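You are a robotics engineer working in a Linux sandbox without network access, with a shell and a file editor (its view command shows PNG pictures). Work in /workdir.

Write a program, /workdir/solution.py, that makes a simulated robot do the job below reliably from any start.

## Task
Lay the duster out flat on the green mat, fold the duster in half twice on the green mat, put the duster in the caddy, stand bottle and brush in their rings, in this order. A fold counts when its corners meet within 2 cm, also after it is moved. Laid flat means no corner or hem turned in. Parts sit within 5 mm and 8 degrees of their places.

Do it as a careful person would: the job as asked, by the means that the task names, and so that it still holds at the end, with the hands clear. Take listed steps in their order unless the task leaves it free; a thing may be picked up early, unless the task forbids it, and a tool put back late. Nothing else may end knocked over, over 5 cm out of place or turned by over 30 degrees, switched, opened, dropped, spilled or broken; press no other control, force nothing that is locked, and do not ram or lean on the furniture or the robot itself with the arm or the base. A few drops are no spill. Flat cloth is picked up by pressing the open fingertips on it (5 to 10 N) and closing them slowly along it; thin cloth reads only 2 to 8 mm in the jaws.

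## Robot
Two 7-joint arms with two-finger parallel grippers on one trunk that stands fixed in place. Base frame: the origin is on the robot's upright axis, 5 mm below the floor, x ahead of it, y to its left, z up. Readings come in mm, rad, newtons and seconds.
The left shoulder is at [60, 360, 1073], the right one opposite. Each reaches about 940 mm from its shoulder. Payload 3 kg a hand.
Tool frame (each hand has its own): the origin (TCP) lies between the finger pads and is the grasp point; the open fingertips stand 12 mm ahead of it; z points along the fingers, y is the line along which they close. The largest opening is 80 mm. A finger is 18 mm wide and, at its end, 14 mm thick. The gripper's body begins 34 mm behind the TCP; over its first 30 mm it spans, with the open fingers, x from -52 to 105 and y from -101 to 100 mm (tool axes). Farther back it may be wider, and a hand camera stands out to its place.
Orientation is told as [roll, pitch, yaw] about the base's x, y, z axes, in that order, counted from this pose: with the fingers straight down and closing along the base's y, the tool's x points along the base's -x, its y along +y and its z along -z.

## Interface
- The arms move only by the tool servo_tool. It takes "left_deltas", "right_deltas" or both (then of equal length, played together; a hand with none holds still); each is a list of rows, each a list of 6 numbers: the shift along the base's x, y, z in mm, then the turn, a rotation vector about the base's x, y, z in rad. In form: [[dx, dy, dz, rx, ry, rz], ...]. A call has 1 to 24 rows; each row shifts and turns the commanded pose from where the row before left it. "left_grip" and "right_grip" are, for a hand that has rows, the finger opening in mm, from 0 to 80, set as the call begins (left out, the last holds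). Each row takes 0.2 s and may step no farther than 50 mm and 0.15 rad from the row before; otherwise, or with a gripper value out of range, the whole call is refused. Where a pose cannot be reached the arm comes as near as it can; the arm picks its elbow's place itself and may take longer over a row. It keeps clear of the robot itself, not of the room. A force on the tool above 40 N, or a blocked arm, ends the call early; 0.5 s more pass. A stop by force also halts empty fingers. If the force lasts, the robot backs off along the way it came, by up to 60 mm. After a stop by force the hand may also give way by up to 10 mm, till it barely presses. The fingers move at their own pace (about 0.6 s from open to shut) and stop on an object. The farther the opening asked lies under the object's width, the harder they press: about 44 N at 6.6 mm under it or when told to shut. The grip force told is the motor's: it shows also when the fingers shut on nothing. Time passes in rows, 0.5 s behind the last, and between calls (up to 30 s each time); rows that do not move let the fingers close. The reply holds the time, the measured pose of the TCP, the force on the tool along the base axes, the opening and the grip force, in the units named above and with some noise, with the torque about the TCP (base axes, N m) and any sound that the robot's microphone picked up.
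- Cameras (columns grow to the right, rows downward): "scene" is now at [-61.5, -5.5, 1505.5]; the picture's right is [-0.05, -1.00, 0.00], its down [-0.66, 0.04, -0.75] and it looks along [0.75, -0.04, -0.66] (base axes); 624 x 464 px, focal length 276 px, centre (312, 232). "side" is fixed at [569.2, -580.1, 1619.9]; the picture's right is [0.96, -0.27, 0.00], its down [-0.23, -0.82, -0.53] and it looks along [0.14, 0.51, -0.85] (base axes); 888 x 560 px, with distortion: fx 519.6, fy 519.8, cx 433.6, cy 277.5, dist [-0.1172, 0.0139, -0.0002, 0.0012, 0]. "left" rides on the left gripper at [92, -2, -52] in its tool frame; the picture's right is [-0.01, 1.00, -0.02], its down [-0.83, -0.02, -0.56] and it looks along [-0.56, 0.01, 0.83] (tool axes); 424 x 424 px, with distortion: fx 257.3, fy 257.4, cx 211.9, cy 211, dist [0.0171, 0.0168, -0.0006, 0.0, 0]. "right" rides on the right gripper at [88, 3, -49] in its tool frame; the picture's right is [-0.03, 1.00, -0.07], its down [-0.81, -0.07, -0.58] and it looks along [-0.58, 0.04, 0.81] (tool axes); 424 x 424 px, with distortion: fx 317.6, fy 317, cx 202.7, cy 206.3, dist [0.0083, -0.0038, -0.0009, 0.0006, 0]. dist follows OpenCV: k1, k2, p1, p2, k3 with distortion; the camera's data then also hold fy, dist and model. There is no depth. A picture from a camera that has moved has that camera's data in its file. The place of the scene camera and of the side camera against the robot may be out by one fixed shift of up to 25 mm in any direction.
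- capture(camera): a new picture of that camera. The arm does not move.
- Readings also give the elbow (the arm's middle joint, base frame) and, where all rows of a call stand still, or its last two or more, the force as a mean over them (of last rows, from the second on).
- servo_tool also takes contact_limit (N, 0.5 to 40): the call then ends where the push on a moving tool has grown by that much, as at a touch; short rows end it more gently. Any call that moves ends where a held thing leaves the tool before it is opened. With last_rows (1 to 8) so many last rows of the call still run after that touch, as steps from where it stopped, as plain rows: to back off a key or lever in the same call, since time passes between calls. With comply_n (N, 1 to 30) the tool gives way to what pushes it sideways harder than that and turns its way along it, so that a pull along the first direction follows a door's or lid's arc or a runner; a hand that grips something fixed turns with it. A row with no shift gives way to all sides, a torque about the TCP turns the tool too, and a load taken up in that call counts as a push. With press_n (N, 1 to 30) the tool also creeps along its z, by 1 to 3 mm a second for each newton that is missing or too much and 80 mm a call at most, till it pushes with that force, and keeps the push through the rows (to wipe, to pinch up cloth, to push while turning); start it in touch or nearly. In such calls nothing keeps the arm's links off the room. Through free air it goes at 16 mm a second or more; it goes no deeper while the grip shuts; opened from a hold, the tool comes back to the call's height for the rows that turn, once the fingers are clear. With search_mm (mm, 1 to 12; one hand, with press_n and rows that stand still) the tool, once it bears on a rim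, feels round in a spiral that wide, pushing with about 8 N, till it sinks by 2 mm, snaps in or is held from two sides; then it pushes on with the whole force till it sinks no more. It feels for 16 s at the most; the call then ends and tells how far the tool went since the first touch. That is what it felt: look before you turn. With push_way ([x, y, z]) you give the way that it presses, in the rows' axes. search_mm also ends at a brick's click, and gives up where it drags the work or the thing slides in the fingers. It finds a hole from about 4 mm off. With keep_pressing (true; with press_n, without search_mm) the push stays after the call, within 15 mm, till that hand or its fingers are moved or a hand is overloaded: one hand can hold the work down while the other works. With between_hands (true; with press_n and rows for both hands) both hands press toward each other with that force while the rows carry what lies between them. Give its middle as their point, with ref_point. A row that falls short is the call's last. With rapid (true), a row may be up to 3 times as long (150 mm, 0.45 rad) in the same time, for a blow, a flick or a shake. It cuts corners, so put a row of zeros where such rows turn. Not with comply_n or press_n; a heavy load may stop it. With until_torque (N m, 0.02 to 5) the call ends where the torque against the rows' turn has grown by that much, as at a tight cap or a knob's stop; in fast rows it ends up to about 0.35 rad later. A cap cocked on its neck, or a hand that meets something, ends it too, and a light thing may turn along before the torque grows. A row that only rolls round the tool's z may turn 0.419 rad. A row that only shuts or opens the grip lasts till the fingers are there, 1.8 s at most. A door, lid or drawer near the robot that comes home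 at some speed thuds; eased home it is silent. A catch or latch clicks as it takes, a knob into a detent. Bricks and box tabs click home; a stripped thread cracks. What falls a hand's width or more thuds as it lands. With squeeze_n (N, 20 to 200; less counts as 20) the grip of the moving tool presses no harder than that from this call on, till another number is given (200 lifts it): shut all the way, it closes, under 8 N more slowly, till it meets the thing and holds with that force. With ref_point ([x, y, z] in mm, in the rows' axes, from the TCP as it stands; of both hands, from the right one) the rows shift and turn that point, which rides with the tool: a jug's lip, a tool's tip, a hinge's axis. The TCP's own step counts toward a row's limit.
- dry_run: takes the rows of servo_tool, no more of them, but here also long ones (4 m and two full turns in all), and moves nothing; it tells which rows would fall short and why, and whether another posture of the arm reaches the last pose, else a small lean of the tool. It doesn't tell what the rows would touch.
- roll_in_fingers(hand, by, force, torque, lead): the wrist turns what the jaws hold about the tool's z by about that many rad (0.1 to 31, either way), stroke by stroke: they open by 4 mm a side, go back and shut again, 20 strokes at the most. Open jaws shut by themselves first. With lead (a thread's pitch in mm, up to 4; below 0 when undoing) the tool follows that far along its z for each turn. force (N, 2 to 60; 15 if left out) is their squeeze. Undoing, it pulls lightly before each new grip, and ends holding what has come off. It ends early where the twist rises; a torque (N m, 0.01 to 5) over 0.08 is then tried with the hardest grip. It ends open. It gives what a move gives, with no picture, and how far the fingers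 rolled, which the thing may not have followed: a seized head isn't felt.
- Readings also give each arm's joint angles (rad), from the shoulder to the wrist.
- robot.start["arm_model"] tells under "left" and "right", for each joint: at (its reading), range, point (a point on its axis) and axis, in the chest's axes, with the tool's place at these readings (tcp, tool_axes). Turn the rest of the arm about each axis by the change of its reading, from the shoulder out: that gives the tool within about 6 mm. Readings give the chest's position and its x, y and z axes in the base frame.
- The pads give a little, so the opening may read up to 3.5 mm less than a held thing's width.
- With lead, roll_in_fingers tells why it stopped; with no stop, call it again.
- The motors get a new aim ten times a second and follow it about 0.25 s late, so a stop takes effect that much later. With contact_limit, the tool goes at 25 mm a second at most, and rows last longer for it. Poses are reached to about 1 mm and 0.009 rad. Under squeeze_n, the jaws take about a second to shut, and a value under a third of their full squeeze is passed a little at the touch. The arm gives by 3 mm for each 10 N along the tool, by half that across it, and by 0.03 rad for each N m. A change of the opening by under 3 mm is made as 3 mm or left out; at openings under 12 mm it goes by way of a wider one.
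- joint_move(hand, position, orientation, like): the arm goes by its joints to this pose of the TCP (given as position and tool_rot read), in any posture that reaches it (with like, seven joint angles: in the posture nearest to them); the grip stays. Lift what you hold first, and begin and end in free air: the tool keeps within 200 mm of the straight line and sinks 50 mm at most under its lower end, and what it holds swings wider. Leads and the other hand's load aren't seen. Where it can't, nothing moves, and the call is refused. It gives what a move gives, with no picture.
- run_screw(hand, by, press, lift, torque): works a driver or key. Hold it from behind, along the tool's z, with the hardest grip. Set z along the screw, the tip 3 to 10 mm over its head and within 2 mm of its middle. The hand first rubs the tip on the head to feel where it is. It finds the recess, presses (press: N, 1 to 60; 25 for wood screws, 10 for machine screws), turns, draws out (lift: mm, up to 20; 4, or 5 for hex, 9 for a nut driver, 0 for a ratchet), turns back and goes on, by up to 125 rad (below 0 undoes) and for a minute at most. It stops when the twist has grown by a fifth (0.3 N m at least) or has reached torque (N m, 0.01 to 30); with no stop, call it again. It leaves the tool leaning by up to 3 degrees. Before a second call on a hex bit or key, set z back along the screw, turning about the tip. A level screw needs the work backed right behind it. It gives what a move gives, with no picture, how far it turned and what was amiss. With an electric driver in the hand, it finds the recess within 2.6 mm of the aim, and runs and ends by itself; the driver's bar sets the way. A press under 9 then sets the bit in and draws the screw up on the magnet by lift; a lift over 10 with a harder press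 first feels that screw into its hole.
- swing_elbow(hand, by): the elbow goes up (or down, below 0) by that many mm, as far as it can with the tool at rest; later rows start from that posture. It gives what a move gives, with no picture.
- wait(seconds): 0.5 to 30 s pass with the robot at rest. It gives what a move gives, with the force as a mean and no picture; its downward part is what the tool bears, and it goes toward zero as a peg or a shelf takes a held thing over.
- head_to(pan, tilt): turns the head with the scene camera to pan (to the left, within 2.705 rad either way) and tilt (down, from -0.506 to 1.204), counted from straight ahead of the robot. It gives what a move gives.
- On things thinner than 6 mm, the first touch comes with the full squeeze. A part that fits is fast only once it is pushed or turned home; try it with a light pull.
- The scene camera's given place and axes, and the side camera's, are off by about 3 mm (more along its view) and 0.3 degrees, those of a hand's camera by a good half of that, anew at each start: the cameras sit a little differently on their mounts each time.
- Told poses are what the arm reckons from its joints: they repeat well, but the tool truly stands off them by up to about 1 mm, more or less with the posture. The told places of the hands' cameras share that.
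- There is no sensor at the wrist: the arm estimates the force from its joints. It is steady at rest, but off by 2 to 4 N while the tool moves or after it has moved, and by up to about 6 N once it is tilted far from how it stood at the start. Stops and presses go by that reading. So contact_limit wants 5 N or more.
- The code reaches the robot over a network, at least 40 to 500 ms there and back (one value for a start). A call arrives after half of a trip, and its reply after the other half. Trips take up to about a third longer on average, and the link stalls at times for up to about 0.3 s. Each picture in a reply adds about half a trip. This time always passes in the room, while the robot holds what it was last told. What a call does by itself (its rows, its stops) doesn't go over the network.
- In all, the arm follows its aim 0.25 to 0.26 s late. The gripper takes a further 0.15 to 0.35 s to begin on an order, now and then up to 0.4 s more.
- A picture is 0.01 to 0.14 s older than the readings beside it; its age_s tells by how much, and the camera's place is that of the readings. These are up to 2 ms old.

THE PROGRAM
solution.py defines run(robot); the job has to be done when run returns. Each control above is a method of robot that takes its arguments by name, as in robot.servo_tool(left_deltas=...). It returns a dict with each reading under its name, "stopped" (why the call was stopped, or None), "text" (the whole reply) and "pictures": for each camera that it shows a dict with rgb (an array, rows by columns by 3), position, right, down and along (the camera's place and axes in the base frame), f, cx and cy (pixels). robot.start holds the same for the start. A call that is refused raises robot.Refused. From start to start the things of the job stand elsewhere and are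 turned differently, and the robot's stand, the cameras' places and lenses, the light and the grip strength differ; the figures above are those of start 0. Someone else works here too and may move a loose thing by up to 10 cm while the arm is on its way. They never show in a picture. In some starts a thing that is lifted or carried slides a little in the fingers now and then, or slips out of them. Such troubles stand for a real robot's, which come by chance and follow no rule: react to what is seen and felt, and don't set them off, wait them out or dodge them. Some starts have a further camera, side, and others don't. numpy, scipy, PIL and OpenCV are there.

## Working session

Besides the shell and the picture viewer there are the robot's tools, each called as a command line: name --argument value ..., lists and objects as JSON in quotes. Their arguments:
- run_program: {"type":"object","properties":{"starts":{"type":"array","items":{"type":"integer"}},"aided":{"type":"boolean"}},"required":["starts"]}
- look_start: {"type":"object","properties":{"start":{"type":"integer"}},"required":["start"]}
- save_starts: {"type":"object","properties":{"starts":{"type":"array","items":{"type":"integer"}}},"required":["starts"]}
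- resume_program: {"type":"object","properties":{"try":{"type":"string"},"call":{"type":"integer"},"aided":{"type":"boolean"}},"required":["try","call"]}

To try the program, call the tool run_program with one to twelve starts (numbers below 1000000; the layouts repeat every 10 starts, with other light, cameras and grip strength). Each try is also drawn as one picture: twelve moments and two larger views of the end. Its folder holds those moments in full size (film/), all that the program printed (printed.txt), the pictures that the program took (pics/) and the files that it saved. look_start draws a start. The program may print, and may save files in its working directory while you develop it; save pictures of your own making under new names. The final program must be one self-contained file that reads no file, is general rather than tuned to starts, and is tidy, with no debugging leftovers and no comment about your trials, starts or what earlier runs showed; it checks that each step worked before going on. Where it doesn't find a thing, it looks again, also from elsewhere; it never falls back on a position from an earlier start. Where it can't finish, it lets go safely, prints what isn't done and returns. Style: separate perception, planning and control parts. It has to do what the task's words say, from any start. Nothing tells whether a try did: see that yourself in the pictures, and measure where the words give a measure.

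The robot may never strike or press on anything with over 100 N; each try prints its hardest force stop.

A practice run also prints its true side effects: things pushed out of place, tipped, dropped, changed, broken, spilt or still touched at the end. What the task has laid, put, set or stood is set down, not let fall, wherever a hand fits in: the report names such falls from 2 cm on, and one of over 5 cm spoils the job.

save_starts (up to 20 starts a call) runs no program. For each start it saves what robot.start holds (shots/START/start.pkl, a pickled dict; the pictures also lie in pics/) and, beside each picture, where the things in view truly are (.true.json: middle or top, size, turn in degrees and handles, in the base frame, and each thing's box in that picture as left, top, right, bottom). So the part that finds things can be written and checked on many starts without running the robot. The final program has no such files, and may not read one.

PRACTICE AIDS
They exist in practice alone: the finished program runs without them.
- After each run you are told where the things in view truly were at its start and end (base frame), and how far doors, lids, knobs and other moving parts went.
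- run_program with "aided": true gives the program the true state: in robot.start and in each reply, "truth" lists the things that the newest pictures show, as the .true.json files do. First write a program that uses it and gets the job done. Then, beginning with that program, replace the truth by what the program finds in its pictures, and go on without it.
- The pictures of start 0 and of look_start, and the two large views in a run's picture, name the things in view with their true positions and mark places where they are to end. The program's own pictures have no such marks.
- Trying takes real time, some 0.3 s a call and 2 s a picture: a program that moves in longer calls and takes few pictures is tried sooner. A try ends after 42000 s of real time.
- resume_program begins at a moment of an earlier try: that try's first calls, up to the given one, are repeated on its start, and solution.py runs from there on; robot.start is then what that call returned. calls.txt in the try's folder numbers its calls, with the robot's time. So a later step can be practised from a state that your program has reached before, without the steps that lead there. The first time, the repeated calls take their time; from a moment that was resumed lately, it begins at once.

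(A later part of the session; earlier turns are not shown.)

```bash
cd /workdir && sed -n 1,330p src/p3_planning.py
```

```text
# ----------------------------------------------------------------------------------------------------------------
# Planning
# ----------------------------------------------------------------------------------------------------------------

TIP_INSET = 13.0
PLUCK_INSET = 62.0
TUG_REACH = 900.0
SPLAY = 0.2
SCOOP_DIP = 0.72
SCOOP_REACH = 10.4
SCOOP_POSES = 4
PART_LIFT = 58.0
PART_OPENING = 64.0
PART_STANDOFF = 2.0
FALLEN_PLAY = 20.0
COMPASS = np.arange(16) * np.pi / 8
SKEWS = np.linspace(-0.8, 0.8, 9)

# Paths as (x, z) or (x, z, dip of the jaws), x counted from the table's edge, the far hem or the stack's middle.
FIRST_ARC = ((-292, 52, 0.85), (-258, 98, 1.1), (-195, 132, 1.3), (-122, 114, 1.35), (-42, 58, 1.55), (-22, 28, 1.9))
SECOND_ARC = ((-286, 55, 0.85), (-250, 100, 1.2), (-190, 130, 1.5), (-121, 122, 1.6), (-44, 75, 1.7), (-22, 42, 1.9))
PLOUGH = ((-35, 25), (25, 25), (55, 40), (85, 34), (140, 34))
HOIST = ((15, 90, 0.72), (65, 165, 0.8), (110, 215, 0.97), (110, 255, 0.97))
LAY = ((83, 255, 0.97), (83, 200, 0.97), (52, 182, 0.9), (13, 152, 0.9), (-23, 112, 0.9), (-49, 72, 1.05),
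       (-65, 43, 1.3))

# Cloth of one, two and four layers, with its half sizes, and how it is taken: it overhangs the table, the jaws come
# in at the height under, read at least thickness when shut, follow the path and open to release.
Ply = namedtuple("Ply", "height half overhang under thickness path release")
SHEET = Ply(LAYER, DUSTER_SIDE / np.array([2, 2]), 25.0, -4.0, 1.0, FIRST_ARC, 30.0)
STRIP = Ply(2 * LAYER, DUSTER_SIDE / np.array([4, 2]), 34.0, 2.0, 4.0, SECOND_ARC, 66.0)
STACK = Ply(4 * LAYER, DUSTER_SIDE / np.array([4, 4]), 37.0, 10.0, 7.0, LAY, 40.0)

PALM = np.vstack([
    box_points([-22, 0, 22], np.linspace(-101, 101, 11), [-36]),
    box_points([-32, 32], np.linspace(-101, 101, 5), [-70, -95]),
    box_points([-52], [-30, 0, 30], [-50, -90]),
    box_points([75, 106], [-18, 18], [-34, -68]),
    [at(radius * towards(angle), height) for angle in np.arange(12) * np.pi / 6
     for height, radius in ((-110, 46), (-160, 50), (-210, 56), (-280, 56))],
])


def finger_shapes(opening):
    """A cloud of points around each finger, in the tool's frame."""
    pad = opening / 2
    finger = np.vstack([box_points([-11, 0, 11], [pad - 2, pad + 8, pad + 17], [-12, 13]),
                        box_points([-12, 12], [pad + 5, pad + 50], [-45])])
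    return [finger, finger * (1, -1, 1)]


def held_at(pose, shape):
    return pose.point + shape @ pose.axes.T


def resting_on(point, axes):
    """The pose with those axes whose shut fingertips rest on the point."""
    return Pose(point + np.abs(axes[2, :2]) @ (9, 14) * UP - FINGERTIP * axes[:, 2], axes)


def backed_off(pose):
    """The pose from which the hand's camera looks at what the fingers are to take."""
    return shifted(pose, pose.axes @ (-10.0, 0.0, -90.0))


def withdrawn(pose):
    return shifted(pose, 10 * UP - 60 * pose.axes[:, 2])


def carried_over(pose, start, goal):
    """The pose that stands to the goal place as the given one does to the start."""
    axes = turn(UP, goal.yaw - start.yaw)
    return Pose(at(goal.centre) + axes @ (pose.point - at(start.centre)), axes @ pose.axes)


def shifted_plan(plan, shift):
    return plan._replace(poses=[shifted(pose, shift) for pose in plan.poses])


def gap(points, box):
    beside = length((np.abs(spin(points[:, :2] - box.centre, -box.yaw)) - box.half).clip(0)) - box.rounding
    return np.maximum(beside, points[:, 2] - box.top).min()


def between(start, goal):
    """Centres on the way from one place to the other, and how far each is turned from the first."""
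    count = 4 + int(abs(goal.yaw - start.yaw) / 0.5)
    return np.linspace(start.centre, goal.centre, count), np.linspace(0, goal.yaw - start.yaw, count)


def drawn_along(corners, index, goals):
    """Where the four corners come to lie when one is drawn to each of the goals, as the cloth does not stretch."""
    moved = np.tile(np.roll(corners, -index, axis=0), (len(goals), 1, 1))
    for share in np.linspace(0.25, 1, 4):
        moved[:, 0] = corners[index] + share * (goals - corners[index])
        for lead, follower in ((0, 1), (0, 3), (0, 2), (1, 2), (3, 2)):
            span = moved[:, follower] - moved[:, lead]
            taut = DUSTER_SIDE * (1.0 if (follower - lead) % 2 else np.sqrt(2))
            moved[:, follower] -= span * (1 - taut / np.maximum(length(span), taut))[:, None]
    return np.roll(moved, index, axis=1)


def shortfalls(corners, targets):
    """How much closer each two of the corners lie than their targets do."""
    spans, wanted = (length(points[..., None, :] - points[..., None, :, :]) for points in (corners, targets))
    return (wanted - spans).clip(0)


def disorder(corners, targets):
    """How far sets of four corners are from their targets, and from spanning the whole square."""
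    return ((corners - targets) ** 2).sum(axis=(-1, -2)) + (shortfalls(corners, targets) ** 2).sum(axis=(-1, -2))


def corner_tip(corners, index):
    return Tip(corners[index], unit(corners[index - 2] - corners[index]), np.pi / 2)


def best_plan(lay_out, choices, good_enough=np.inf):
    """The best of the plans that lay_out makes for the choices, or the first that is good enough."""
    plans = []
    for choice in choices:
        with suppress(Setback):
            plans.append(lay_out(choice))
            if plans[-1].score >= good_enough:
                break
    if not plans:
        raise Setback("no hand has a clear way")
    return max(plans, key=lambda plan: plan.score)


class Arm:
    """Kinematics of one arm, for many postures at once. The elbow stays up and the wrist unflipped."""

    SEEDS = np.array([[0.0, 0.4, 0.0, 1.8, twist, 1.1, roll] for twist in (0.0, -1.6, 1.6) for roll in (-2.4, 0.8)])

    def __init__(self, model, chest, frame):
        self.reference = np.array(model["at"], float)
        self.low, self.high = np.array(model["range"], float).T
        self.low[[2, 3, 5]], self.high[2] = (-1.0, 0.5, 0.0), 1.0
        self.pivots = frame.from_base(np.add(model["point"], chest))
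        self.hinges = np.array([unit(axis) for axis in model["axis"]]) @ frame.axes
        self.tool = Pose(frame.from_base(np.add(model["tcp"], chest)),
                         frame.axes.T @ Rotation.from_matrix(np.transpose(model["tool_axes"])).as_matrix())
        self.shoulder, elbow, wrist = self.pivots[[1, 3, 5]]
        self.span = length(elbow - self.shoulder) + length(wrist - elbow)
        self.wrist = (self.tool.point - wrist) @ self.tool.axes

    def bearing(self, point):
        return heading(point[:2] - self.shoulder[:2])

    def leaned(self, point, wanted):
        """The wanted axes for the tool at that point, leaning outward no more than the reach demands."""
        for lean in np.arange(0.0, 1.2, 0.04):
            axes = turn(at(towards(self.bearing(point) - np.pi / 2)), lean) @ wanted
            reach = (point - self.shoulder) @ axes
            if np.hypot(length(reach[:2]) - length(self.wrist[:2]), reach[2] - self.wrist[2]) < self.span - 16:
                break
        return axes

    def forward(self, angles):
        """The tool's poses, and the joints' places and axes."""
        axes, shift = np.tile(np.eye(3), (len(angles), 1, 1)), np.zeros((len(angles), 3))
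        pivots, hinges = [], []
        for pivot, hinge, change in zip(self.pivots, self.hinges, (angles - self.reference).T):
            pivots.append(axes @ pivot + shift)
            hinges.append(axes @ hinge)
            axes = axes @ Rotation.from_rotvec(change[:, None] * hinge).as_matrix()
            shift = pivots[-1] - axes @ pivot
        return Pose(axes @ self.tool.point + shift, axes @ self.tool.axes), np.stack(pivots, 1), np.stack(hinges, 1)

    def solve(self, goal, angles, rounds):
        """Postures for the goal poses, and how far they keep from the joints' limits (below 0: out of reach)."""
        for step in range(rounds):
            tool, pivots, hinges = self.forward(angles)
            twist = Rotation.from_matrix(goal.axes @ tool.axes.transpose(0, 2, 1)).as_rotvec()
            error = np.hstack([(goal.point - tool.point) / 300, twist])
            effect = np.concatenate([np.cross(hinges, tool.point[:, None] - pivots) / 300, hinges], axis=2)
            ease = (self.low + 0.5 - angles).clip(0) - (angles - self.high + 0.5).clip(0)
            ease[:, 2] -= 0.3 * angles[:, 2]
            ease *= 0.4 * (step < rounds - 4)
            rest = (error - np.einsum("njk,nj->nk", effect, ease))[..., None]
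            damped = effect.transpose(0, 2, 1) @ effect + 0.002 * np.eye(6)
            change = ease + (effect @ np.linalg.solve(damped, rest))[..., 0]
            change /= np.maximum(1, 2 * np.abs(change).max(axis=1, keepdims=True))
            angles = (angles + change).clip(self.low, self.high)
        return angles, np.minimum(angles - self.low, self.high - angles).min(axis=1) - 20 * length(error)

    def trace(self, paths):
        """For each of the equally long paths: the least margin along it, and its postures."""
        count = len(self.SEEDS)
        angles, postures, margin = np.tile(self.SEEDS, (len(paths), 1)), [], np.inf
        for poses in zip(*paths):
            goal = Pose(*(np.repeat(part, count, axis=0) for part in zip(*poses)))
            angles, spare = self.solve(goal, angles, 9 if postures else 20)
            postures.append(angles)
            margin = np.minimum(margin, spare)
        best = margin.reshape(-1, count).argmax(axis=1) + count * np.arange(len(paths))
        return margin[best], np.stack(postures, axis=1)[best]

    def limbs(self, postures):
        """Points along the forearm and the wrist, for each posture."""
        pivots = self.forward(postures)[1]
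        return np.concatenate([np.linspace(pivots[:, 3], pivots[:, 5], 8, axis=1), pivots[:, 6:]], axis=1)


class Planner:
    """Lays out the hands' paths within the arms' reach and clear of the table and the things on it."""

    def __init__(self, arms, edge):
        self.arms, self.edge, self.things = arms, edge, {}
        self.table = Box(np.array([edge + 2000, 0]), 0.0, 2000.0, 0.0, 0.0)

    def note_caddy(self, caddy):
        """The caddy is three walls, a block that holds the rings, and the room for the duster."""
        far, side = CADDY_HALF - 3
        pieces = (((-far, 0), (0, side)), ((0, side), (far, 0)), ((0, -side), (far, 0)), ((far - 39, 0), (39, side)))
        self.things["caddy"] = [Box(caddy.centre + spin(offset, caddy.yaw), caddy.yaw, half, 5.0, CADDY_RIM)
                                for offset, half in pieces] + [Box(caddy.bay, caddy.yaw, 75.0, 5.0, STACK.height)]

    def note_part(self, part, centre):
        height, radius = np.max(part.profile, axis=0)
        self.things[part.name] = [Box(centre, 0.0, 0.0, radius, height - 24),
                                  Box(centre, 0.0, 0.0, girth(part, part.head) / 2, height + CADDY_FLOOR)]

    def clearance(self, pose, opening):
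        palm = held_at(pose, PALM)
        hand = np.vstack([palm] + [held_at(pose, finger) for finger in finger_shapes(opening)])
        return min([gap(palm, self.table)] + [gap(hand, box) for thing in self.things.values() for box in thing])

    def rank(self, hand, options, opening):
        """Plans for those of the (cost, poses) options that are in reach and clear, the best first."""
        margins, postures = self.arms[hand].trace([poses for _, poses in options]) if options else ([], [])
        plans = []
        for (cost, poses), margin, angles in zip(options, margins, postures):
            room = min(self.clearance(pose, opening) for pose in poses) if margin > 0.02 else 0
            if room > 1:
                plans.append(Plan(hand, poses, angles, 2 * min(margin, 0.35) + min(room, 15) / 20 - cost))
        if not plans:
            raise Setback(f"the {hand} hand has no clear way")
        return sorted(plans, key=lambda plan: -plan.score)

    def choose(self, hand, options, opening=WIDE_OPEN):
        return self.rank(hand, options, opening)[0]

    def choose_pair(self, options, opening):
        """The best plans for both hands at once that keep the palms and the forearms apart."""
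        ranked = [[(plan, [held_at(pose, PALM) for pose in plan.poses], self.arms[hand].limbs(plan.postures))
                   for plan in self.rank(hand, options[hand], opening)[:16]] for hand in HANDS]
        pairs = []
        for (left, left_palms, left_limbs), (right, right_palms, right_limbs) in product(*ranked):
            room = min(min(map(distance, left_palms, right_palms)) - 50,
                       min(map(distance, left_limbs, right_limbs)) - 190,
                       min(map(distance, left_limbs, right_palms)) - 130,
                       min(map(distance, left_palms, right_limbs)) - 130)
            if room > 0:
                score = 0.7 * min(left.score, right.score) + 0.3 * max(left.score, right.score)
                pairs.append(Pair([right, left], score - max(0, 40 - room) / 100))
        if not pairs:
            raise Setback("the hands would be in each other's way")
        return max(pairs, key=lambda pair: pair.score)

    def transit(self, hand, angles, goal, posture):
        """Poses that lead from the present angles to the goal and its posture, over whatever stands between."""
        shares = np.linspace(0, 1, 3 + int(np.abs(posture - angles).max() / 0.35))
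        tool = self.arms[hand].forward(angles + shares[:, None] * (posture - angles))[0]
        tool.point[:, 2] = np.maximum(tool.point[:, 2], np.interp(shares, [0, 1], tool.point[[0, -1], 2]))
        poses = []
        for pose in map(Pose, tool.point[1:-1], tool.axes[1:-1]):
            while self.clearance(pose, WIDE_OPEN) < 45 or pose.point[2] < 100:
                pose = raised(pose, 10)
            poses.append(pose)
        return poses + [goal]

    def lookout(self, hand, camera, target, half, slant=(0.0, 0.0)):
        """A pose whose camera takes in half around the target, beside the fingers.

        The slant is the wanted sideways shift of the camera for each mm of its height.
        """
        mount, focal = camera
        bearing = self.arms[hand].bearing(target)
        aim = mount.axes @ unit([0, -35, focal])
        options = []
        for back in np.arange(0.0, 1.0, 0.12):
            away = unit(at(np.asarray(slant) - back * towards(bearing), 1.0))
            for swing in (0.0, -0.4, 0.4, -0.8, 0.8, -1.4, 1.4, -2.0, 2.0):
                axes = upright(bearing + swing)
                axes = turn(np.cross(away, axes @ aim), np.arccos(min(1.0, -away @ axes @ aim))) @ axes
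                eye = target + away * half * focal / 175
                options.append((back + 0.05 * abs(swing), [Pose(eye - axes @ mount.point, axes)]))
        return self.choose(hand, options)

    def watch(self, hand, camera, target, busy, slants):
        """A lookout from the hand's own side, at one of the slants, that keeps clear of the other hand's plan."""
        aware = self.with_things(hands=[Box(pose.point[:2], 0.0, 110.0, 25.0, 450.0) for pose in busy.poses])
        return best_plan(lambda slant: aware.lookout(hand, camera, at(target), 200, (0.0, SIDE[hand] * slant)),
                         slants, 1.0)

    def with_things(self, **changes):
        planner = Planner(self.arms, self.edge)
        planner.things = {**self.things, **changes}
        return planner

    def rest(self, hand):
        """A pose out of the other hand's way and out of the head camera's sight."""
        arm, other = self.arms[hand], self.arms["left" if hand == "right" else "right"]
        outward = heading(arm.shoulder - other.shoulder) - SIDE[hand] * 1.45
        return self.choose(hand, [(0, [Pose(arm.shoulder + at(340 * towards(outward), 20), upright(outward))])])

    def touching(self, hand, point, yaw, splay):
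        """The pose whose shut fingertips rest on the cloth at that spot, the wrist leaning to the left by splay."""
        axes = self.arms[hand].leaned(at(point, LAYER + FINGERTIP), turn(AHEAD, -splay) @ upright(yaw))
        return resting_on(at(point, LAYER), axes)

    def strokes(self, hand, spots, turns, yaws, splay=0.0):
        """Options that go over the first spot, then to each spot, turned that far from one of the (cost, yaw)."""
        options = []
        for cost, yaw in yaws:
            poses = [self.touching(hand, spot, yaw + angle, splay) for spot, angle in zip(spots, turns)]
            twist = abs(wrap(yaw + np.mean(turns) - self.arms[hand].bearing(spots[0])))
            lean = max(1 + pose.axes[2, 2] for pose in poses)
            options.append((cost + 0.05 * twist + lean, [raised(poses[0], 80)] + poses))
        return options

    def stroke_pair(self, spots, turns):
        """Both hands stroke along their spots with shut fingers, the wrists leaning apart."""
        yaws = [(0.0, yaw) for yaw in COMPASS]
        return self.choose_pair({hand: self.strokes(hand, spots[hand], turns, yaws, SIDE[hand] * SPLAY)
                                 for hand in HANDS}, 0.0)

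    def tug(self, tip, goal, inward, insets):
```

```bash
cd /workdir && sed -n 330,540p src/p3_planning.py
```

```text
    def tug(self, tip, goal, inward, insets):
        """Shut fingers press on the cloth that far within the tip, and draw the tip to the goal, facing that way."""
        yaws = [(0.25 * np.sin(yaw) ** 2, heading(tip.inward) + yaw) for yaw in COMPASS]
        turns = np.linspace(0, wrap(heading(inward) - heading(tip.inward)), 6)

        def lay_out(choice):
            short, inset, hand = choice
            spots = np.linspace(tip.point + inset * tip.inward, goal + inset * inward - (short, 0), 6)
            spots[:, 0] = spots[:, 0].clip(self.edge + 12)
            plan = self.choose(hand, self.strokes(hand, spots, turns, yaws), 0.0)
            return plan._replace(score=plan.score - (1.2 * short + 0.7 * (inset - TIP_INSET)) / 100)

        return best_plan(lay_out, product((0, 15, 30, 45, 60, 80, 100, 130), insets, HANDS[::-1]), 0.0)

    def spread_place(self, lane):
        """Where the duster is drawn flat: as far on the mat as the arms reach along its far hem."""
        for x in np.arange(-14.0, self.edge + DUSTER_SIDE / 2 + 8, -2.0):
            if self.within_tug(np.linspace(*rectangle(Place((x, lane), 0.0), DUSTER_SIDE / 2 + 8)[1:3], 9)).all():
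                break
        return Place(np.array([x, lane]), 0.0)

    def within_tug(self, points):
        return np.min([length(points - arm.shoulder[:2]) for arm in self.arms.values()], axis=0) < TUG_REACH

    def next_tug(self, corners, targets):
        """The tug at a corner that does most to spread the duster to the four targets."""
        shifts = box_points(*[np.arange(-120.0, 121.0, 6.0)] * 2, [0])[:, :2]
        choices = []
        for index, target in enumerate(targets):
            goals = target + shifts
            goals = goals[(goals[:, 0] > self.edge + 4) & (goals[:, 1] < targets[:, 1].max() + 15)]
            goals = goals[self.within_tug(goals) & (length(goals - corners[index]) > 8)]
            if len(goals):
                gains = disorder(corners, targets) - disorder(drawn_along(corners, index, goals), targets)
                choices.append((gains.max(), index, goals[gains.argmax()]))
        for _, index, goal in sorted(choices, key=lambda choice: -choice[0]):
            with suppress(Setback):
                plan = self.tug(corner_tip(corners, index), goal, corner_tip(targets, index).inward, (20, 34, 48, 62))
                if length(plan.poses[-1].point - plan.poses[1].point) > 6:
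                    return plan
        raise Setback("no corner of the duster can be drawn any farther")

    def pluck(self, tip):
        """The fingers pinch the cloth up behind the tip, and lay it down farther in."""
        spots = tip.point + np.outer((PLUCK_INSET, PLUCK_INSET + 50), tip.inward)
        yaws = [(0.25 * np.sin(yaw) ** 2, heading(tip.inward) + yaw) for yaw in COMPASS]

        def lay_out(hand):
            options = self.strokes(hand, spots, (0.0, 0.0), yaws)
            return self.choose(hand, [(cost + 8 * abs(poses[1].axes[2, 1]), poses) for cost, poses in options])

        return best_plan(lay_out, HANDS[::-1], 0.9)

    def shift_pack(self, start, goal):
        """One wide open hand presses on the middle of the folded cloth and takes it to the goal."""
        centres, turns = between(start, goal)
        yaws = [(0.0, start.yaw), (0.0, start.yaw + np.pi)]
        return best_plan(lambda hand: self.choose(hand, self.strokes(hand, centres, turns, yaws)), HANDS[::-1], 0.9)

    def plough(self, centre, corner):
        """Shut fingers, tips first, lift what is turned back on the stack and sweep it out over that corner."""
        outward, options = unit(corner - centre), []
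        for lean, roll in product((0.8, 0.55, 0.3), (0.0, np.pi)):
            axes = turn(np.cross(at(outward), UP), lean) @ upright(heading(outward) + roll)
            poses = [resting_on(at(centre + x * outward, z), axes) for x, z in PLOUGH]
            options.append((-2 * lean, [raised(poses[0], 80), *poses, raised(poses[-1], 60)]))
        return best_plan(lambda hand: self.choose(hand, options, 0.0), HANDS[::-1], 2.4)

    def shift_sheet(self, start, goal):
        """Both hands press on the flat duster, ahead of its middle if they can, and take it to the goal."""
        centres, turns = between(start, goal)

        def lay_out(ahead):
            spots = {hand: [centre + spin((ahead, 100 * SIDE[hand]), start.yaw + angle)
                            for centre, angle in zip(centres, turns)] for hand in HANDS}
            return self.stroke_pair(spots, turns)

        return best_plan(lay_out, (90, 65, 40, 15, -10), 0.5)

    def haul(self, corners, goals):
        """Both hands draw the single layer by its two near corners."""
        return self.stroke_pair({hand: np.linspace(corner, goal, 4) + (48, -32 * SIDE[hand])
                                 for hand, corner, goal in zip(HANDS, corners, goals)}, np.zeros(4))

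    def scoop(self, y, ply, skew, flip, onward=()):
        """Down before the table's edge, in under the overhanging hem at that y, up to the grip and onward."""
        way_in = (65, 110), (60, ply.under), (0, ply.under), (0, 38)
        path = [(SCOOP_REACH - back, z, SCOOP_DIP) for back, z in way_in]
        return [Pose(np.array([self.edge + x, y, z]), level_jaws(0.0, dip, skew, flip))
                for x, z, dip in (*path, *onward)]

    def folds(self, y, far_hem, ply):
        """Options that scoop up the hem at that y and take it over to that spot of the far hem.

        Jaws that end higher or less steep let go earlier, as the hem then falls farther.
        """
        options = []
        for lift, steepest, skew, flip in product((0, 9, 18), (1.9, 1.7, 1.5, 1.3), SKEWS, (1, -1)):
            if lift or steepest > 1.4:
                early = 0.35 * lift + 0.78 * ply.path[-1][1] * (1.9 - steepest)
                arc = [*ply.path[:-2], *np.add(ply.path[-2:], (-early, lift, 0))]
                poses = [Pose(at(far_hem + (x, 0), z), level_jaws(0.0, min(dip, steepest), skew, flip))
                         for x, z, dip in arc]
                options.append((3.5 * skew ** 2 - 0.8 * steepest + 0.03 * lift, self.scoop(y, ply, skew, flip) + poses))
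        return options

    def fold_sheet(self, grips, far):
        """Both hands take the hem at their y over to the far hem, which they first draw to x = far or nearer."""
        def lay_out(x):
            options = {hand: self.folds(y, np.array([x, y]), SHEET) for hand, y in grips.items()}
            plans, score = self.choose_pair(options, SHEET.release)
            return Pair(plans, score - 0.04 * (far - x))

        return best_plan(lay_out, far - np.array([0, 10, 25, 40]), 2.3)

    def stow(self, hand, y, bay):
        """Scoops the stack up by its loose corners, carries it hanging and lays it along a diagonal of the bay."""
        options = []
        for lift, skew, flip, yaw in product((0, 7, 14), SKEWS, (1, -1), (bay.yaw - np.pi / 4, bay.yaw + np.pi / 4)):
            poses = self.scoop(y, STACK, skew, flip, HOIST)
            poses += [Pose(at(bay.centre + x * towards(yaw), z), level_jaws(yaw, dip, skew, flip))
                      for x, z, dip in STACK.path]
            options.append((1.5 * skew ** 2 + 0.08 * lift, poses[:-1] + [raised(poses[-1], lift)]))
        return self.choose(hand, options, STACK.release)

    def seats(self, hand, part, ring):
        """Plans that hold the part over the ring, take it down into the ring and leave it there."""
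        options = []
        for lean, swing, roll in product(np.arange(0.35, 1.3, 0.15), np.arange(-10, 11) * 0.15, part.rolls):
            axes = turn(UP, self.arms[hand].bearing(ring) + swing) @ turn(LEFT, -lean) @ upright(np.pi + roll)
            seat = Pose(at(ring, part.head + CADDY_FLOOR) - PART_STANDOFF * axes[:, 2], axes)
            options.append((0.5 * abs(lean - 0.5) + 0.2 * abs(swing) + abs(roll),
                            [raised(seat, PART_LIFT - CADDY_FLOOR), seat, backed_off(seat)]))
        return self.rank(hand, options, PART_OPENING)

    def room_for_part(self, points):
        """For each thing: how far it is from the points on the table, and its top."""
        return [(gap(points, box._replace(top=np.inf)), box.top) for thing in self.things.values() for box in thing]

    def carry_height(self, spots, radius=36.0):
        """How high a part that takes up that radius has to be on its way along the spots."""
        way = np.linspace([at(spot) for spot in spots[:-1]], [at(spot) for spot in spots[1:]], 16).reshape(-1, 3)
        return max([PART_LIFT] + [top + 20 for room, top in self.room_for_part(way) if room < radius])

    def stand(self, hand, part, spot, ring):
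        """A look at the part, its grip and its lift, a low way past whatever stands between, and then a seat."""
        options = []
        for seat, swing, detour in product(self.seats(hand, part, ring)[:12], np.arange(-3, 4) * 0.4, (0, 45, 90)):
            over = seat.poses[0]
            change = wrap(self.arms[hand].bearing(spot) + swing - heading(over.axes[:, 2]))
            via = 0.3 * spot + 0.7 * ring - detour * unit(over.axes[:2, 2])
            spots = [spot, (spot + via) / 2, via, (via + ring) / 2, ring]
            turns = [turn(UP, share * change) @ over.axes for share in (1, 0.5, 0, 0, 0)]
            way = [Pose(at(point, part.head) - PART_STANDOFF * axes[:, 2], axes) for point, axes in zip(spots, turns)]
            lift = self.carry_height(spots)
            options.append((0.2 * abs(swing) + detour / 250 + (lift - PART_LIFT) / 100 - seat.score,
                            [backed_off(way[0]), way[0], *(raised(pose, lift) for pose in way), *seat.poses]))
        return self.choose(hand, options, PART_OPENING)

    def fallen_grips(self, part, stance, height, any_lean):
        """(cost, pose) of the grips at that height along a fallen part that leave room for the hand, best first."""
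        grips, opening = [], girth(part, height) + FALLEN_PLAY
        leans = np.arange(0.5, 2.8 if any_lean else 1.6, 0.25)
        for roll, lean in product(np.arange(20) * np.pi / 10, np.r_[leans, -leans]):
            across = turn(stance.axis, roll) @ at(towards(heading(stance.axis) - np.pi / 2))
            along = turn(across, lean) @ -stance.axis
            behind = (np.subtract(part.profile, (height, 0)) @ towards(abs(lean))).max()
            for standoff in (2, 7, 12, 16):
                pose = Pose(stance.foot + height * stance.axis - standoff * along,
                            np.c_[np.cross(across, along), across, along])
                lowest = held_at(pose, np.vstack(finger_shapes(opening)))[:, 2].min()
                room = min(lowest, self.clearance(pose, opening), 34 + standoff - behind)
                if room > 1.5:
                    grips.append((standoff / 8 - min(room, 6) / 10 + 0.5 * along[2], pose))
                    break
        return sorted(grips, key=lambda grip: grip[0])

    def set_aside(self, hand, part, stance, height, lying):
        """Grips the fallen part at that height, turns it upright or level and takes it to a free spot of the table."""
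        size, radius = lying * np.max(part.profile, axis=0)
        pivot = stance.foot + size / 2 * stance.axis
        spots = [spot for spot in box_points([-90, -20], np.arange(-100, 700, 20), [radius])
                 if min(self.room_for_part(spot[None]))[0] > 75 + size / 3]
        if not spots:
            raise Setback(f"there is no free spot for the {part.name}")
        spot = min(spots, key=lambda spot: length(spot - pivot))
        carry = max(self.carry_height([pivot, spot], 36 + size / 2) + radius + 15, pivot[2] + 40)
        way = [at(pivot, carry)] * 3 + list(np.linspace(at(pivot, carry), at(spot, carry), 3)) + [spot]
        hinge, tilt = at(towards(heading(stance.axis) - np.pi / 2)), np.arccos(stance.axis[2]) - lying * np.pi / 2
        options = []
        for (cost, grip), yaw in product(self.fallen_grips(part, stance, height, lying)[:30], np.arange(-4, 5) * 0.75):
            turns = [turn(UP, yaw * min(k / 5, 1)) @ turn(hinge, tilt * min(k / 3, 1)) for k in range(len(way))]
            poses = [Pose(point + axes @ (grip.point - pivot), axes @ grip.axes) for point, axes in zip(way, turns)]
            options.append((cost + 0.1 * abs(yaw) + lying * (1 + turns[-1][0] @ stance.axis),
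                            [withdrawn(grip), grip, *poses, withdrawn(poses[-1])]))
        return self.choose(hand, options, girth(part, height) + FALLEN_PLAY)

    def rescue(self, part, stance, tried):
        """The best way to set the fallen part aside: upright if it can be, and not by a grip that was tried before."""
        def lay_out(choice):
            hand, lying, height = choice
            plan = self.set_aside(hand, part, stance, height, lying)
            cost = 1.3 * lying + 0.5 * (1 - height / part.head) + 0.6 * tried.count(height)
            return Rescue(plan, height, plan.score - cost)

        return best_plan(lay_out, product(HANDS, (False, True), (part.head, *part.grips)), 1.2)
```

```bash
cd /workdir && sed -n 1,330p src/p5_job.py
```

```text
# ----------------------------------------------------------------------------------------------------------------
# The job
# ----------------------------------------------------------------------------------------------------------------

FREE_HEIGHT = 260.0
SHEET_INSET = 35.0
STRIP_INSET = 65.0
# A hem is laid aside by its lap, as the layers shift against each other in the bends that follow. It follows the far
# corner by its gains, as a corner that lies off also tells how much of the hem is in the jaws.
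SHEET_LAPS, SHEET_GAINS = {"left": (-4.0, -5.8), "right": (2.4, -5.8)}, np.array([1.4, 0.95])
STRIP_LAP, STRIP_GAINS = (5.1, 4.3), np.array([1.62, 0.8])
SLANTS = ((0.0, 0.0), (0.0, 0.35), (-0.35, 0.0), (0.0, -0.35))
STEREO_SLANTS = ((0.0, -0.25), (0.0, 0.25))
LOW_SLANTS, STEEP_SLANTS = (1.9, 1.6, 1.3, 1.0), (0.8, 1.1, 1.5)
BASE_FRAME = Frame((0.0, 0.0, USUAL_TABLE_HEIGHT), 0.0)


class Job:
    """The steps of the task, each of which looks, acts and checks."""

    def __init__(self, robot):
        self.rig = Rig(robot, BASE_FRAME)
        self.planner = Planner(self.rig.arms(), 0.0)
        self.table = self.caddy = self.duster = self.quad = None
        self.resting, self.spots, self.tints = set(), {}, {}
        self.survey_slants = cycle(((0.25, -0.3), (0.1, -0.45), (0.4, -0.15)))

    # Getting about

    def approach(self, plan, grip=WIDE_OPEN, alone=True, stage=0):
        """Takes a hand to that stage of its plan."""
        rig, hand, goal, posture = self.rig, plan.hand, plan.poses[stage], plan.postures[stage]
        for other in HANDS:
            if alone and other != hand:
                self.park(other)
        self.resting.discard(hand)
        way = self.planner.transit(hand, rig.angles(hand), goal, posture)
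        if rig.glide({hand: way}, step=49, swing=0.149, grip=grip):
            raise Setback(f"the {hand} hand was held up on its way")
        if not rig.arrived(hand, goal) or np.abs(rig.angles(hand) - posture).max() > 1.2:
            log("posture", hand, rig.angles(hand), posture, rig.pose(hand).point - goal.point, "other arm" in rig.reading["text"])  #D
            aloft = raised(goal, max(0.0, FREE_HEIGHT - goal.point[2]))
            rig.rise([hand], max(0.0, FREE_HEIGHT - rig.pose(hand).point[2]))
            with suppress(Setback):
                rig.take_posture(hand, aloft, posture)
            rig.move({hand: [aloft, goal]})

    def park(self, hand):
        if hand not in self.resting:
            self.approach(self.planner.rest(hand), alone=False)
            self.resting.add(hand)

    def view(self, hand, target, half, slant=(0.0, 0.0), height=0.0):
        self.approach(self.planner.lookout(hand, self.rig.camera(hand), at(target, height), half, slant))
        return self.rig.look(hand)

    def scan(self, name, colour, centre, half, height, least_area):
        """Roughly where the head camera sees the thing of that colour."""
        for hand in HANDS:
            self.park(hand)
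        for pan, tilt in ((0.0, 0.75), (0.5, 0.75), (-0.5, 0.75), (0.0, 0.45)):
            self.rig.turn_head(pan, tilt)
            spot = spot_patch(self.rig.look("scene"), colour, centre, np.array(half), height, least_area)
            if spot is not None:
                return spot
        raise Setback(f"the {name} was not found")

    def let_go(self):
        """Sets down whatever the hands hold, opens them and lifts them clear."""
        rig = self.rig
        for hand in sorted(set(HANDS) - self.resting):
            with suppress(Setback):
                if rig.holds(hand):
                    goal = rig.pose(hand)
                    while goal.point[2] > 34 and self.planner.clearance(goal, rig.opening(hand)) > 10:
                        goal = raised(goal, -4)
                    rig.lower(hand, goal)
                rig.pause([hand], 3, grip=min(WIDE_OPEN, rig.opening(hand) + 36))
                rig.rise([hand], np.clip(200 - rig.pose(hand).point[2], 30, 90), step=12)

    def persist(self, step, tries):
        """Tries the step until it works."""
        for remaining in reversed(range(tries)):
            try:
                return step()
            except Setback as setback:
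                log("SETBACK", setback)  #D
                self.let_go()
                if not remaining:
                    raise setback

    # Survey

    def survey(self):
        """Finds the mat, which gives the work frame, the table's edge and the caddy."""
        rig = self.rig
        self.settle(BASE_FRAME, 0.0)
        near = self.scan("mat", "green", (750, 0), (400, 900), 0.0, 30000)
        views = [self.view("right", near - (20, 0), 290, (0.0, slant)) for slant in next(self.survey_slants)]
        rig.whites["right"] = views[0].white
        height = mat_height(views, near)
        frame, half = self.mat_frame(views, near, height)
        self.settle(frame, -half[0] - 30)
        frame, half = self.mat_frame(views, np.zeros(2), self.feel_mat())
        edges = [find_table_edge(View(view.picture, frame, view.white), half) for view in views]
        edges = [edge for edge in edges if edge is not None]
        if not edges or np.ptp(edges) > 14:
            raise Setback("the table's edge was not found")
        self.settle(frame, np.mean(edges))
        self.table = Table(np.mean(edges), half)
        log("table", edges, half)  #D
        self.locate_caddy()

    def mat_frame(self, views, near, height):
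        """The frame in the middle of the mat, and the mat's half sizes."""
        frame = self.rig.frame
        found = find_mat([View(view.picture, frame, view.white) for view in views], near, height)
        if found is None:
            raise Setback("the mat was not found")
        mat, half = found
        return Frame(frame.to_base(at(mat.centre, height)), frame.yaw + mat.yaw), half

    def feel_mat(self):
        """The mat's height, by a touch that is firm and long enough to tell from the noise of the force."""
        plan = self.planner.choose("right", self.planner.strokes("right", [np.array([-110, 20])], [0], [(0, 0)]))
        self.approach(plan, grip=36)
        self.rig.press_down({"right": raised(plan.poses[1], -30)}, 62, 10)
        self.rig.pause(["right"], 16, press_n=10, push_way=DOWN)
        height = self.rig.pose("right").point[2] - FINGERTIP
        log("touch", height)  #D
        self.rig.rise(["right"], 90)
        return height

    def settle(self, frame, edge):
        self.rig.use_frame(frame)
        self.planner = Planner(self.rig.arms(), edge)

    def locate_caddy(self):
        near = self.scan("caddy", "yellow", (0, 300), (210, 500), 20.0, 20000)
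        for slant in SLANTS:
            view = self.view("left", near, 230, slant)
            self.rig.whites["left"] = view.white
            caddy = find_caddy(view, near, self.caddy)
            if caddy:
                log("caddy", caddy.centre, caddy.yaw)  #D
                self.caddy = caddy
                return self.planner.note_caddy(caddy)
        raise Setback("the caddy was not found")

    def around_caddy(self):
        offsets = ((20, 190), (0, 0), (120, 330), (-80, 330), (260, 120), (0, -250), (20, 500), (260, -120))
        return list(self.caddy.centre + offsets)

    def locate_parts(self):
        """Looks all around the caddy for the parts that have not been seen yet."""
        for near in self.around_caddy():
            missing = [part for part in PARTS if part not in self.spots]
            if not missing:
                return
            with suppress(Setback):
                view = self.view("left", near, 250)
                for part in missing:
                    spot = find_part(view, part, near, 220.0, self.caddy)
                    if spot is not None:
                        self.tints[part] = part_tint(view, part, spot)
                        self.note_part(part, spot)

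    def see_part(self, part, ring):
        """How the part stands or lies now. Looks where it was last, then all around the caddy."""
        self.locate_parts()
        places = [self.spots[part]] + self.around_caddy() if part in self.spots else []
        for certainty, near in product((0.33, 0.12), places):
            for _ in range(3):
                views = []
                for slant in (0.5, 0.0, -0.5):
                    with suppress(Setback):
                        views.append(self.view("left", near, 190, (0.0, slant), 50.0))
                search = (15.0, 0.0) if length(near - ring) < 8 else (260.0, certainty)
                stance = find_stance(views, part, self.tints[part], near, *search)
                log("  TRUE part", near, true_part(part), true_tilt(part), stance and stance.foot + stance.axis * part.profile[-1][0] / 2 - true_part(part))  #D
                if stance is None:
                    break
                self.note_part(part, (stance.foot + stance.head)[:2] / 2)
                if length(self.spots[part] - near) < 70:
                    return stance
                near = self.spots[part]
        raise Failure(f"the {part.name} was not found")

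    def note_part(self, part, spot):
        self.spots[part] = spot
        self.planner.note_part(part, spot)

    def lane(self):
        """The y along which the duster is folded: on the mat and clear of the caddy."""
        caddy_side = rectangle(self.caddy, CADDY_HALF)[:, 1].min()
        return min(DUSTER_SIDE / 2 + 16 - self.table.mat_half[1], caddy_side - DUSTER_SIDE / 2 - 25)

    # The duster

    def locate_duster(self):
        self.duster = self.scan("duster", "red", (0, -50), (200, 430), 15.0, 6000)

    def mat_views(self, aim, half, slants):
        return [register(self.view("right", aim, half, slant), self.table, aim, half + 60.0) for slant in slants]

    def see_duster(self, half, height, slants=((0.0, 0.0),)):
        """The duster's outline, from a look that is aimed at its middle."""
        for extra in SLANTS:
            aim = self.duster
            views = self.mat_views(aim, half, np.add(slants, extra))
            outline = find_duster(views, self.table, aim, half + 60.0, height)
            if caddy_strayed(views[0], self.caddy):
                self.locate_caddy()
            if outline is None:
                self.locate_duster()
                continue
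            self.duster = middle(outline)
            if length(self.duster - aim) < 75:
                return outline
        raise Setback("the duster was not found")

    def see_quad(self, half, ply, yaw=0.0):
        self.quad = Quad(self.see_duster(half, ply.height), yaw)
        quad = self.quad; log("quad", quad.centre, round(quad.yaw, 2), quad.sides.round(), quad.bluntness.round(), round(quad.raggedness), round(area(quad.outline) / DUSTER_SIDE ** 2, 2))  #D
        return self.quad

    def check_fold(self, ply):
        """Makes sure that the cloth on the mat has about the size that it should have."""
        self.duster = np.array([-90.0, self.lane()])
        sides = self.see_quad(ply.half.max() + 45, ply).sides
        if np.abs(sides.reshape(2, 2).mean(axis=0) - 2 * ply.half).max() > 30:
            raise Failure("the fold came out crooked")

    def stroke(self, plans, opening, above, force, step):
        rig = self.rig
        for plan in plans:
            self.approach(plan, grip=opening, alone=plan is plans[0])
        rig.press_down({plan.hand: plan.poses[1] for plan in plans}, above, force)
        paths = {plan.hand: [raised(pose, rig.pose(plan.hand).point[2] - plan.poses[1].point[2])
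                             for pose in plan.poses[2:]] for plan in plans}
        rig.glide(paths, step=step, swing=0.1, press_n=force, push_way=DOWN)
        rig.rise(paths, 80)

    def tug(self, plan):
        log("tug", plan.hand, plan.poses[1].point[:2].round(), plan.poses[-1].point[:2].round(), round(np.arccos(-plan.poses[-1].axes[2, 2]), 1))  #D
        self.stroke([plan], 0.0, 14, 7, 12)

    def pluck(self, plan):
        """Lifts the cloth close to a corner, so that a tuck under it falls open."""
        rig, hand = self.rig, plan.hand
        self.approach(plan, grip=56)
        rig.press_down({hand: plan.poses[1]}, 14, 7)
        rig.pause([hand], 6, grip=0, press_n=7, push_way=DOWN)
        log("pluck", plan.poses[1].point, rig.opening(hand), plan.poses[1].axes[2])  #D
        rig.glide({hand: [raised(plan.poses[1], 95)]}, step=12)
        log("up", rig.opening(hand)); tell("up")  #D
        rig.glide({hand: [raised(plan.poses[2], 16)]}, step=12)
        rig.pause([hand], 2, grip=40)
        rig.rise([hand], 70)

    def slide_pack(self, start, goal):
        self.stroke([self.planner.shift_pack(start, goal)], WIDE_OPEN, 30, 5, 8)
        self.duster = goal.centre

    def draw_out(self):
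        """Draws the heap on to the mat by the corner that sticks out towards it."""
        self.locate_duster()
        tips = find_tips(self.see_duster(170, LAYER, ((0.0, 0.0), (0.0, 0.9))))
        if not tips:
            raise Setback("no corner of the duster shows")
        tip = max(tips, key=lambda tip: tip.point[1] - 0.2 * tip.point[0] - 30 * tip.angle)
        tip = tip._replace(inward=unit(tip.inward + 0.6 * unit(self.duster - tip.point)))
        tip = hook_tip(self, tip)  #D
        goal = np.array([100.0, self.lane() + DUSTER_SIDE / 2 + 15])
        self.tug(self.planner.tug(tip, goal, unit((-0.6, -1)), [TIP_INSET]))
        self.duster = np.array([30.0, self.lane() - 30])

    def spread(self):
        """Tugs at the corners until the duster lies flat, and slides it on to the mat."""
        leeway, tugs = -3.0, 0
        for count in range(36):
            quad = self.see_quad(250, SHEET)
            if lies_flat(quad, self.table, min(0.03 + 0.002 * count, 0.07)):
                if (np.abs(quad.corners) - self.table.mat_half).max() < leeway:
                    rec("flat", corners=quad.corners)  #D
                    return
                leeway, tugs = leeway + 4, 0
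                with suppress(Setback):
                    pair = self.planner.shift_sheet(quad, Place(np.array([-6.0, self.lane()]), 0.0))
                    log("tug sheet")  #D
                    self.stroke(pair.plans, 0.0, 10, 6, 8)
                    continue
            corners = four_tips(quad.outline)
            corners = np.where(length(corners - quad.corners)[:, None] < 20, quad.corners, corners)
            targets = rectangle(self.planner.spread_place(self.lane()), DUSTER_SIDE / 2)
            tugs += 1
            if tugs % 7:
                self.tug(self.planner.next_tug(corners, targets))
            else:
                missing = shortfalls(corners, targets).sum(axis=1) + 2 * quad.bluntness
                self.pluck(self.planner.pluck(corner_tip(corners, missing.argmax())))
        raise Setback("the duster does not come flat")

    def scoop(self, plans, ply):
        """Takes the overhanging hem into the jaws."""
        rig, hands = self.rig, [plan.hand for plan in plans]
        for plan in plans:
            self.approach(plan, alone=plan is plans[0])
        rig.move({plan.hand: plan.poses[1:SCOOP_POSES - 1] for plan in plans}, step=20)
        rig.move({plan.hand: [plan.poses[SCOOP_POSES - 1]] for plan in plans}, step=10)
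        rig.pause(hands, 2, grip=0)
        log("scooped", [(rig.opening(hand), rig.pose(hand).point, (rig.pose(hand).axes[1] * 10).round()) for hand in hands])  #D
        peek(self, hands); rec(f"scoop{ply.height / LAYER:.0f}", hands=hands)  #D
        if min(map(rig.opening, hands)) < ply.thickness:
            rig.pause(hands, 3, grip=WIDE_OPEN)
            rig.move({plan.hand: plan.poses[SCOOP_POSES - 2::-1] for plan in plans}, step=12)
            raise Setback("the jaws missed the hem")

    def lay_hem(self, plans, shifts, ply):
        """Takes the hem along the rest of its arc, shifted, and lets it go."""
        rig, hands = self.rig, [plan.hand for plan in plans]
        paths = {plan.hand: shifted_plan(plan, at(shift)).poses[-2:] for plan, shift in zip(plans, shifts)}
        rig.move(paths, step=12)
        log("release", np.round(shifts).tolist(), [(rig.opening(p.hand), rig.pose(p.hand).point - p.poses[-1].point) for p in plans])  #D
        peek(self, hands); rec(f"release{ply.height / LAYER:.0f}", hands=hands)  #D
        rig.pause(hands, 2, grip=ply.release)
        rig.rise(hands, 70, step=12)

    def corner_miss(self, hand, expected, height, by_grid=True):
        """How far from the expected place the hand's camera sees the far corner on its side. Zero if it is hidden."""
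```

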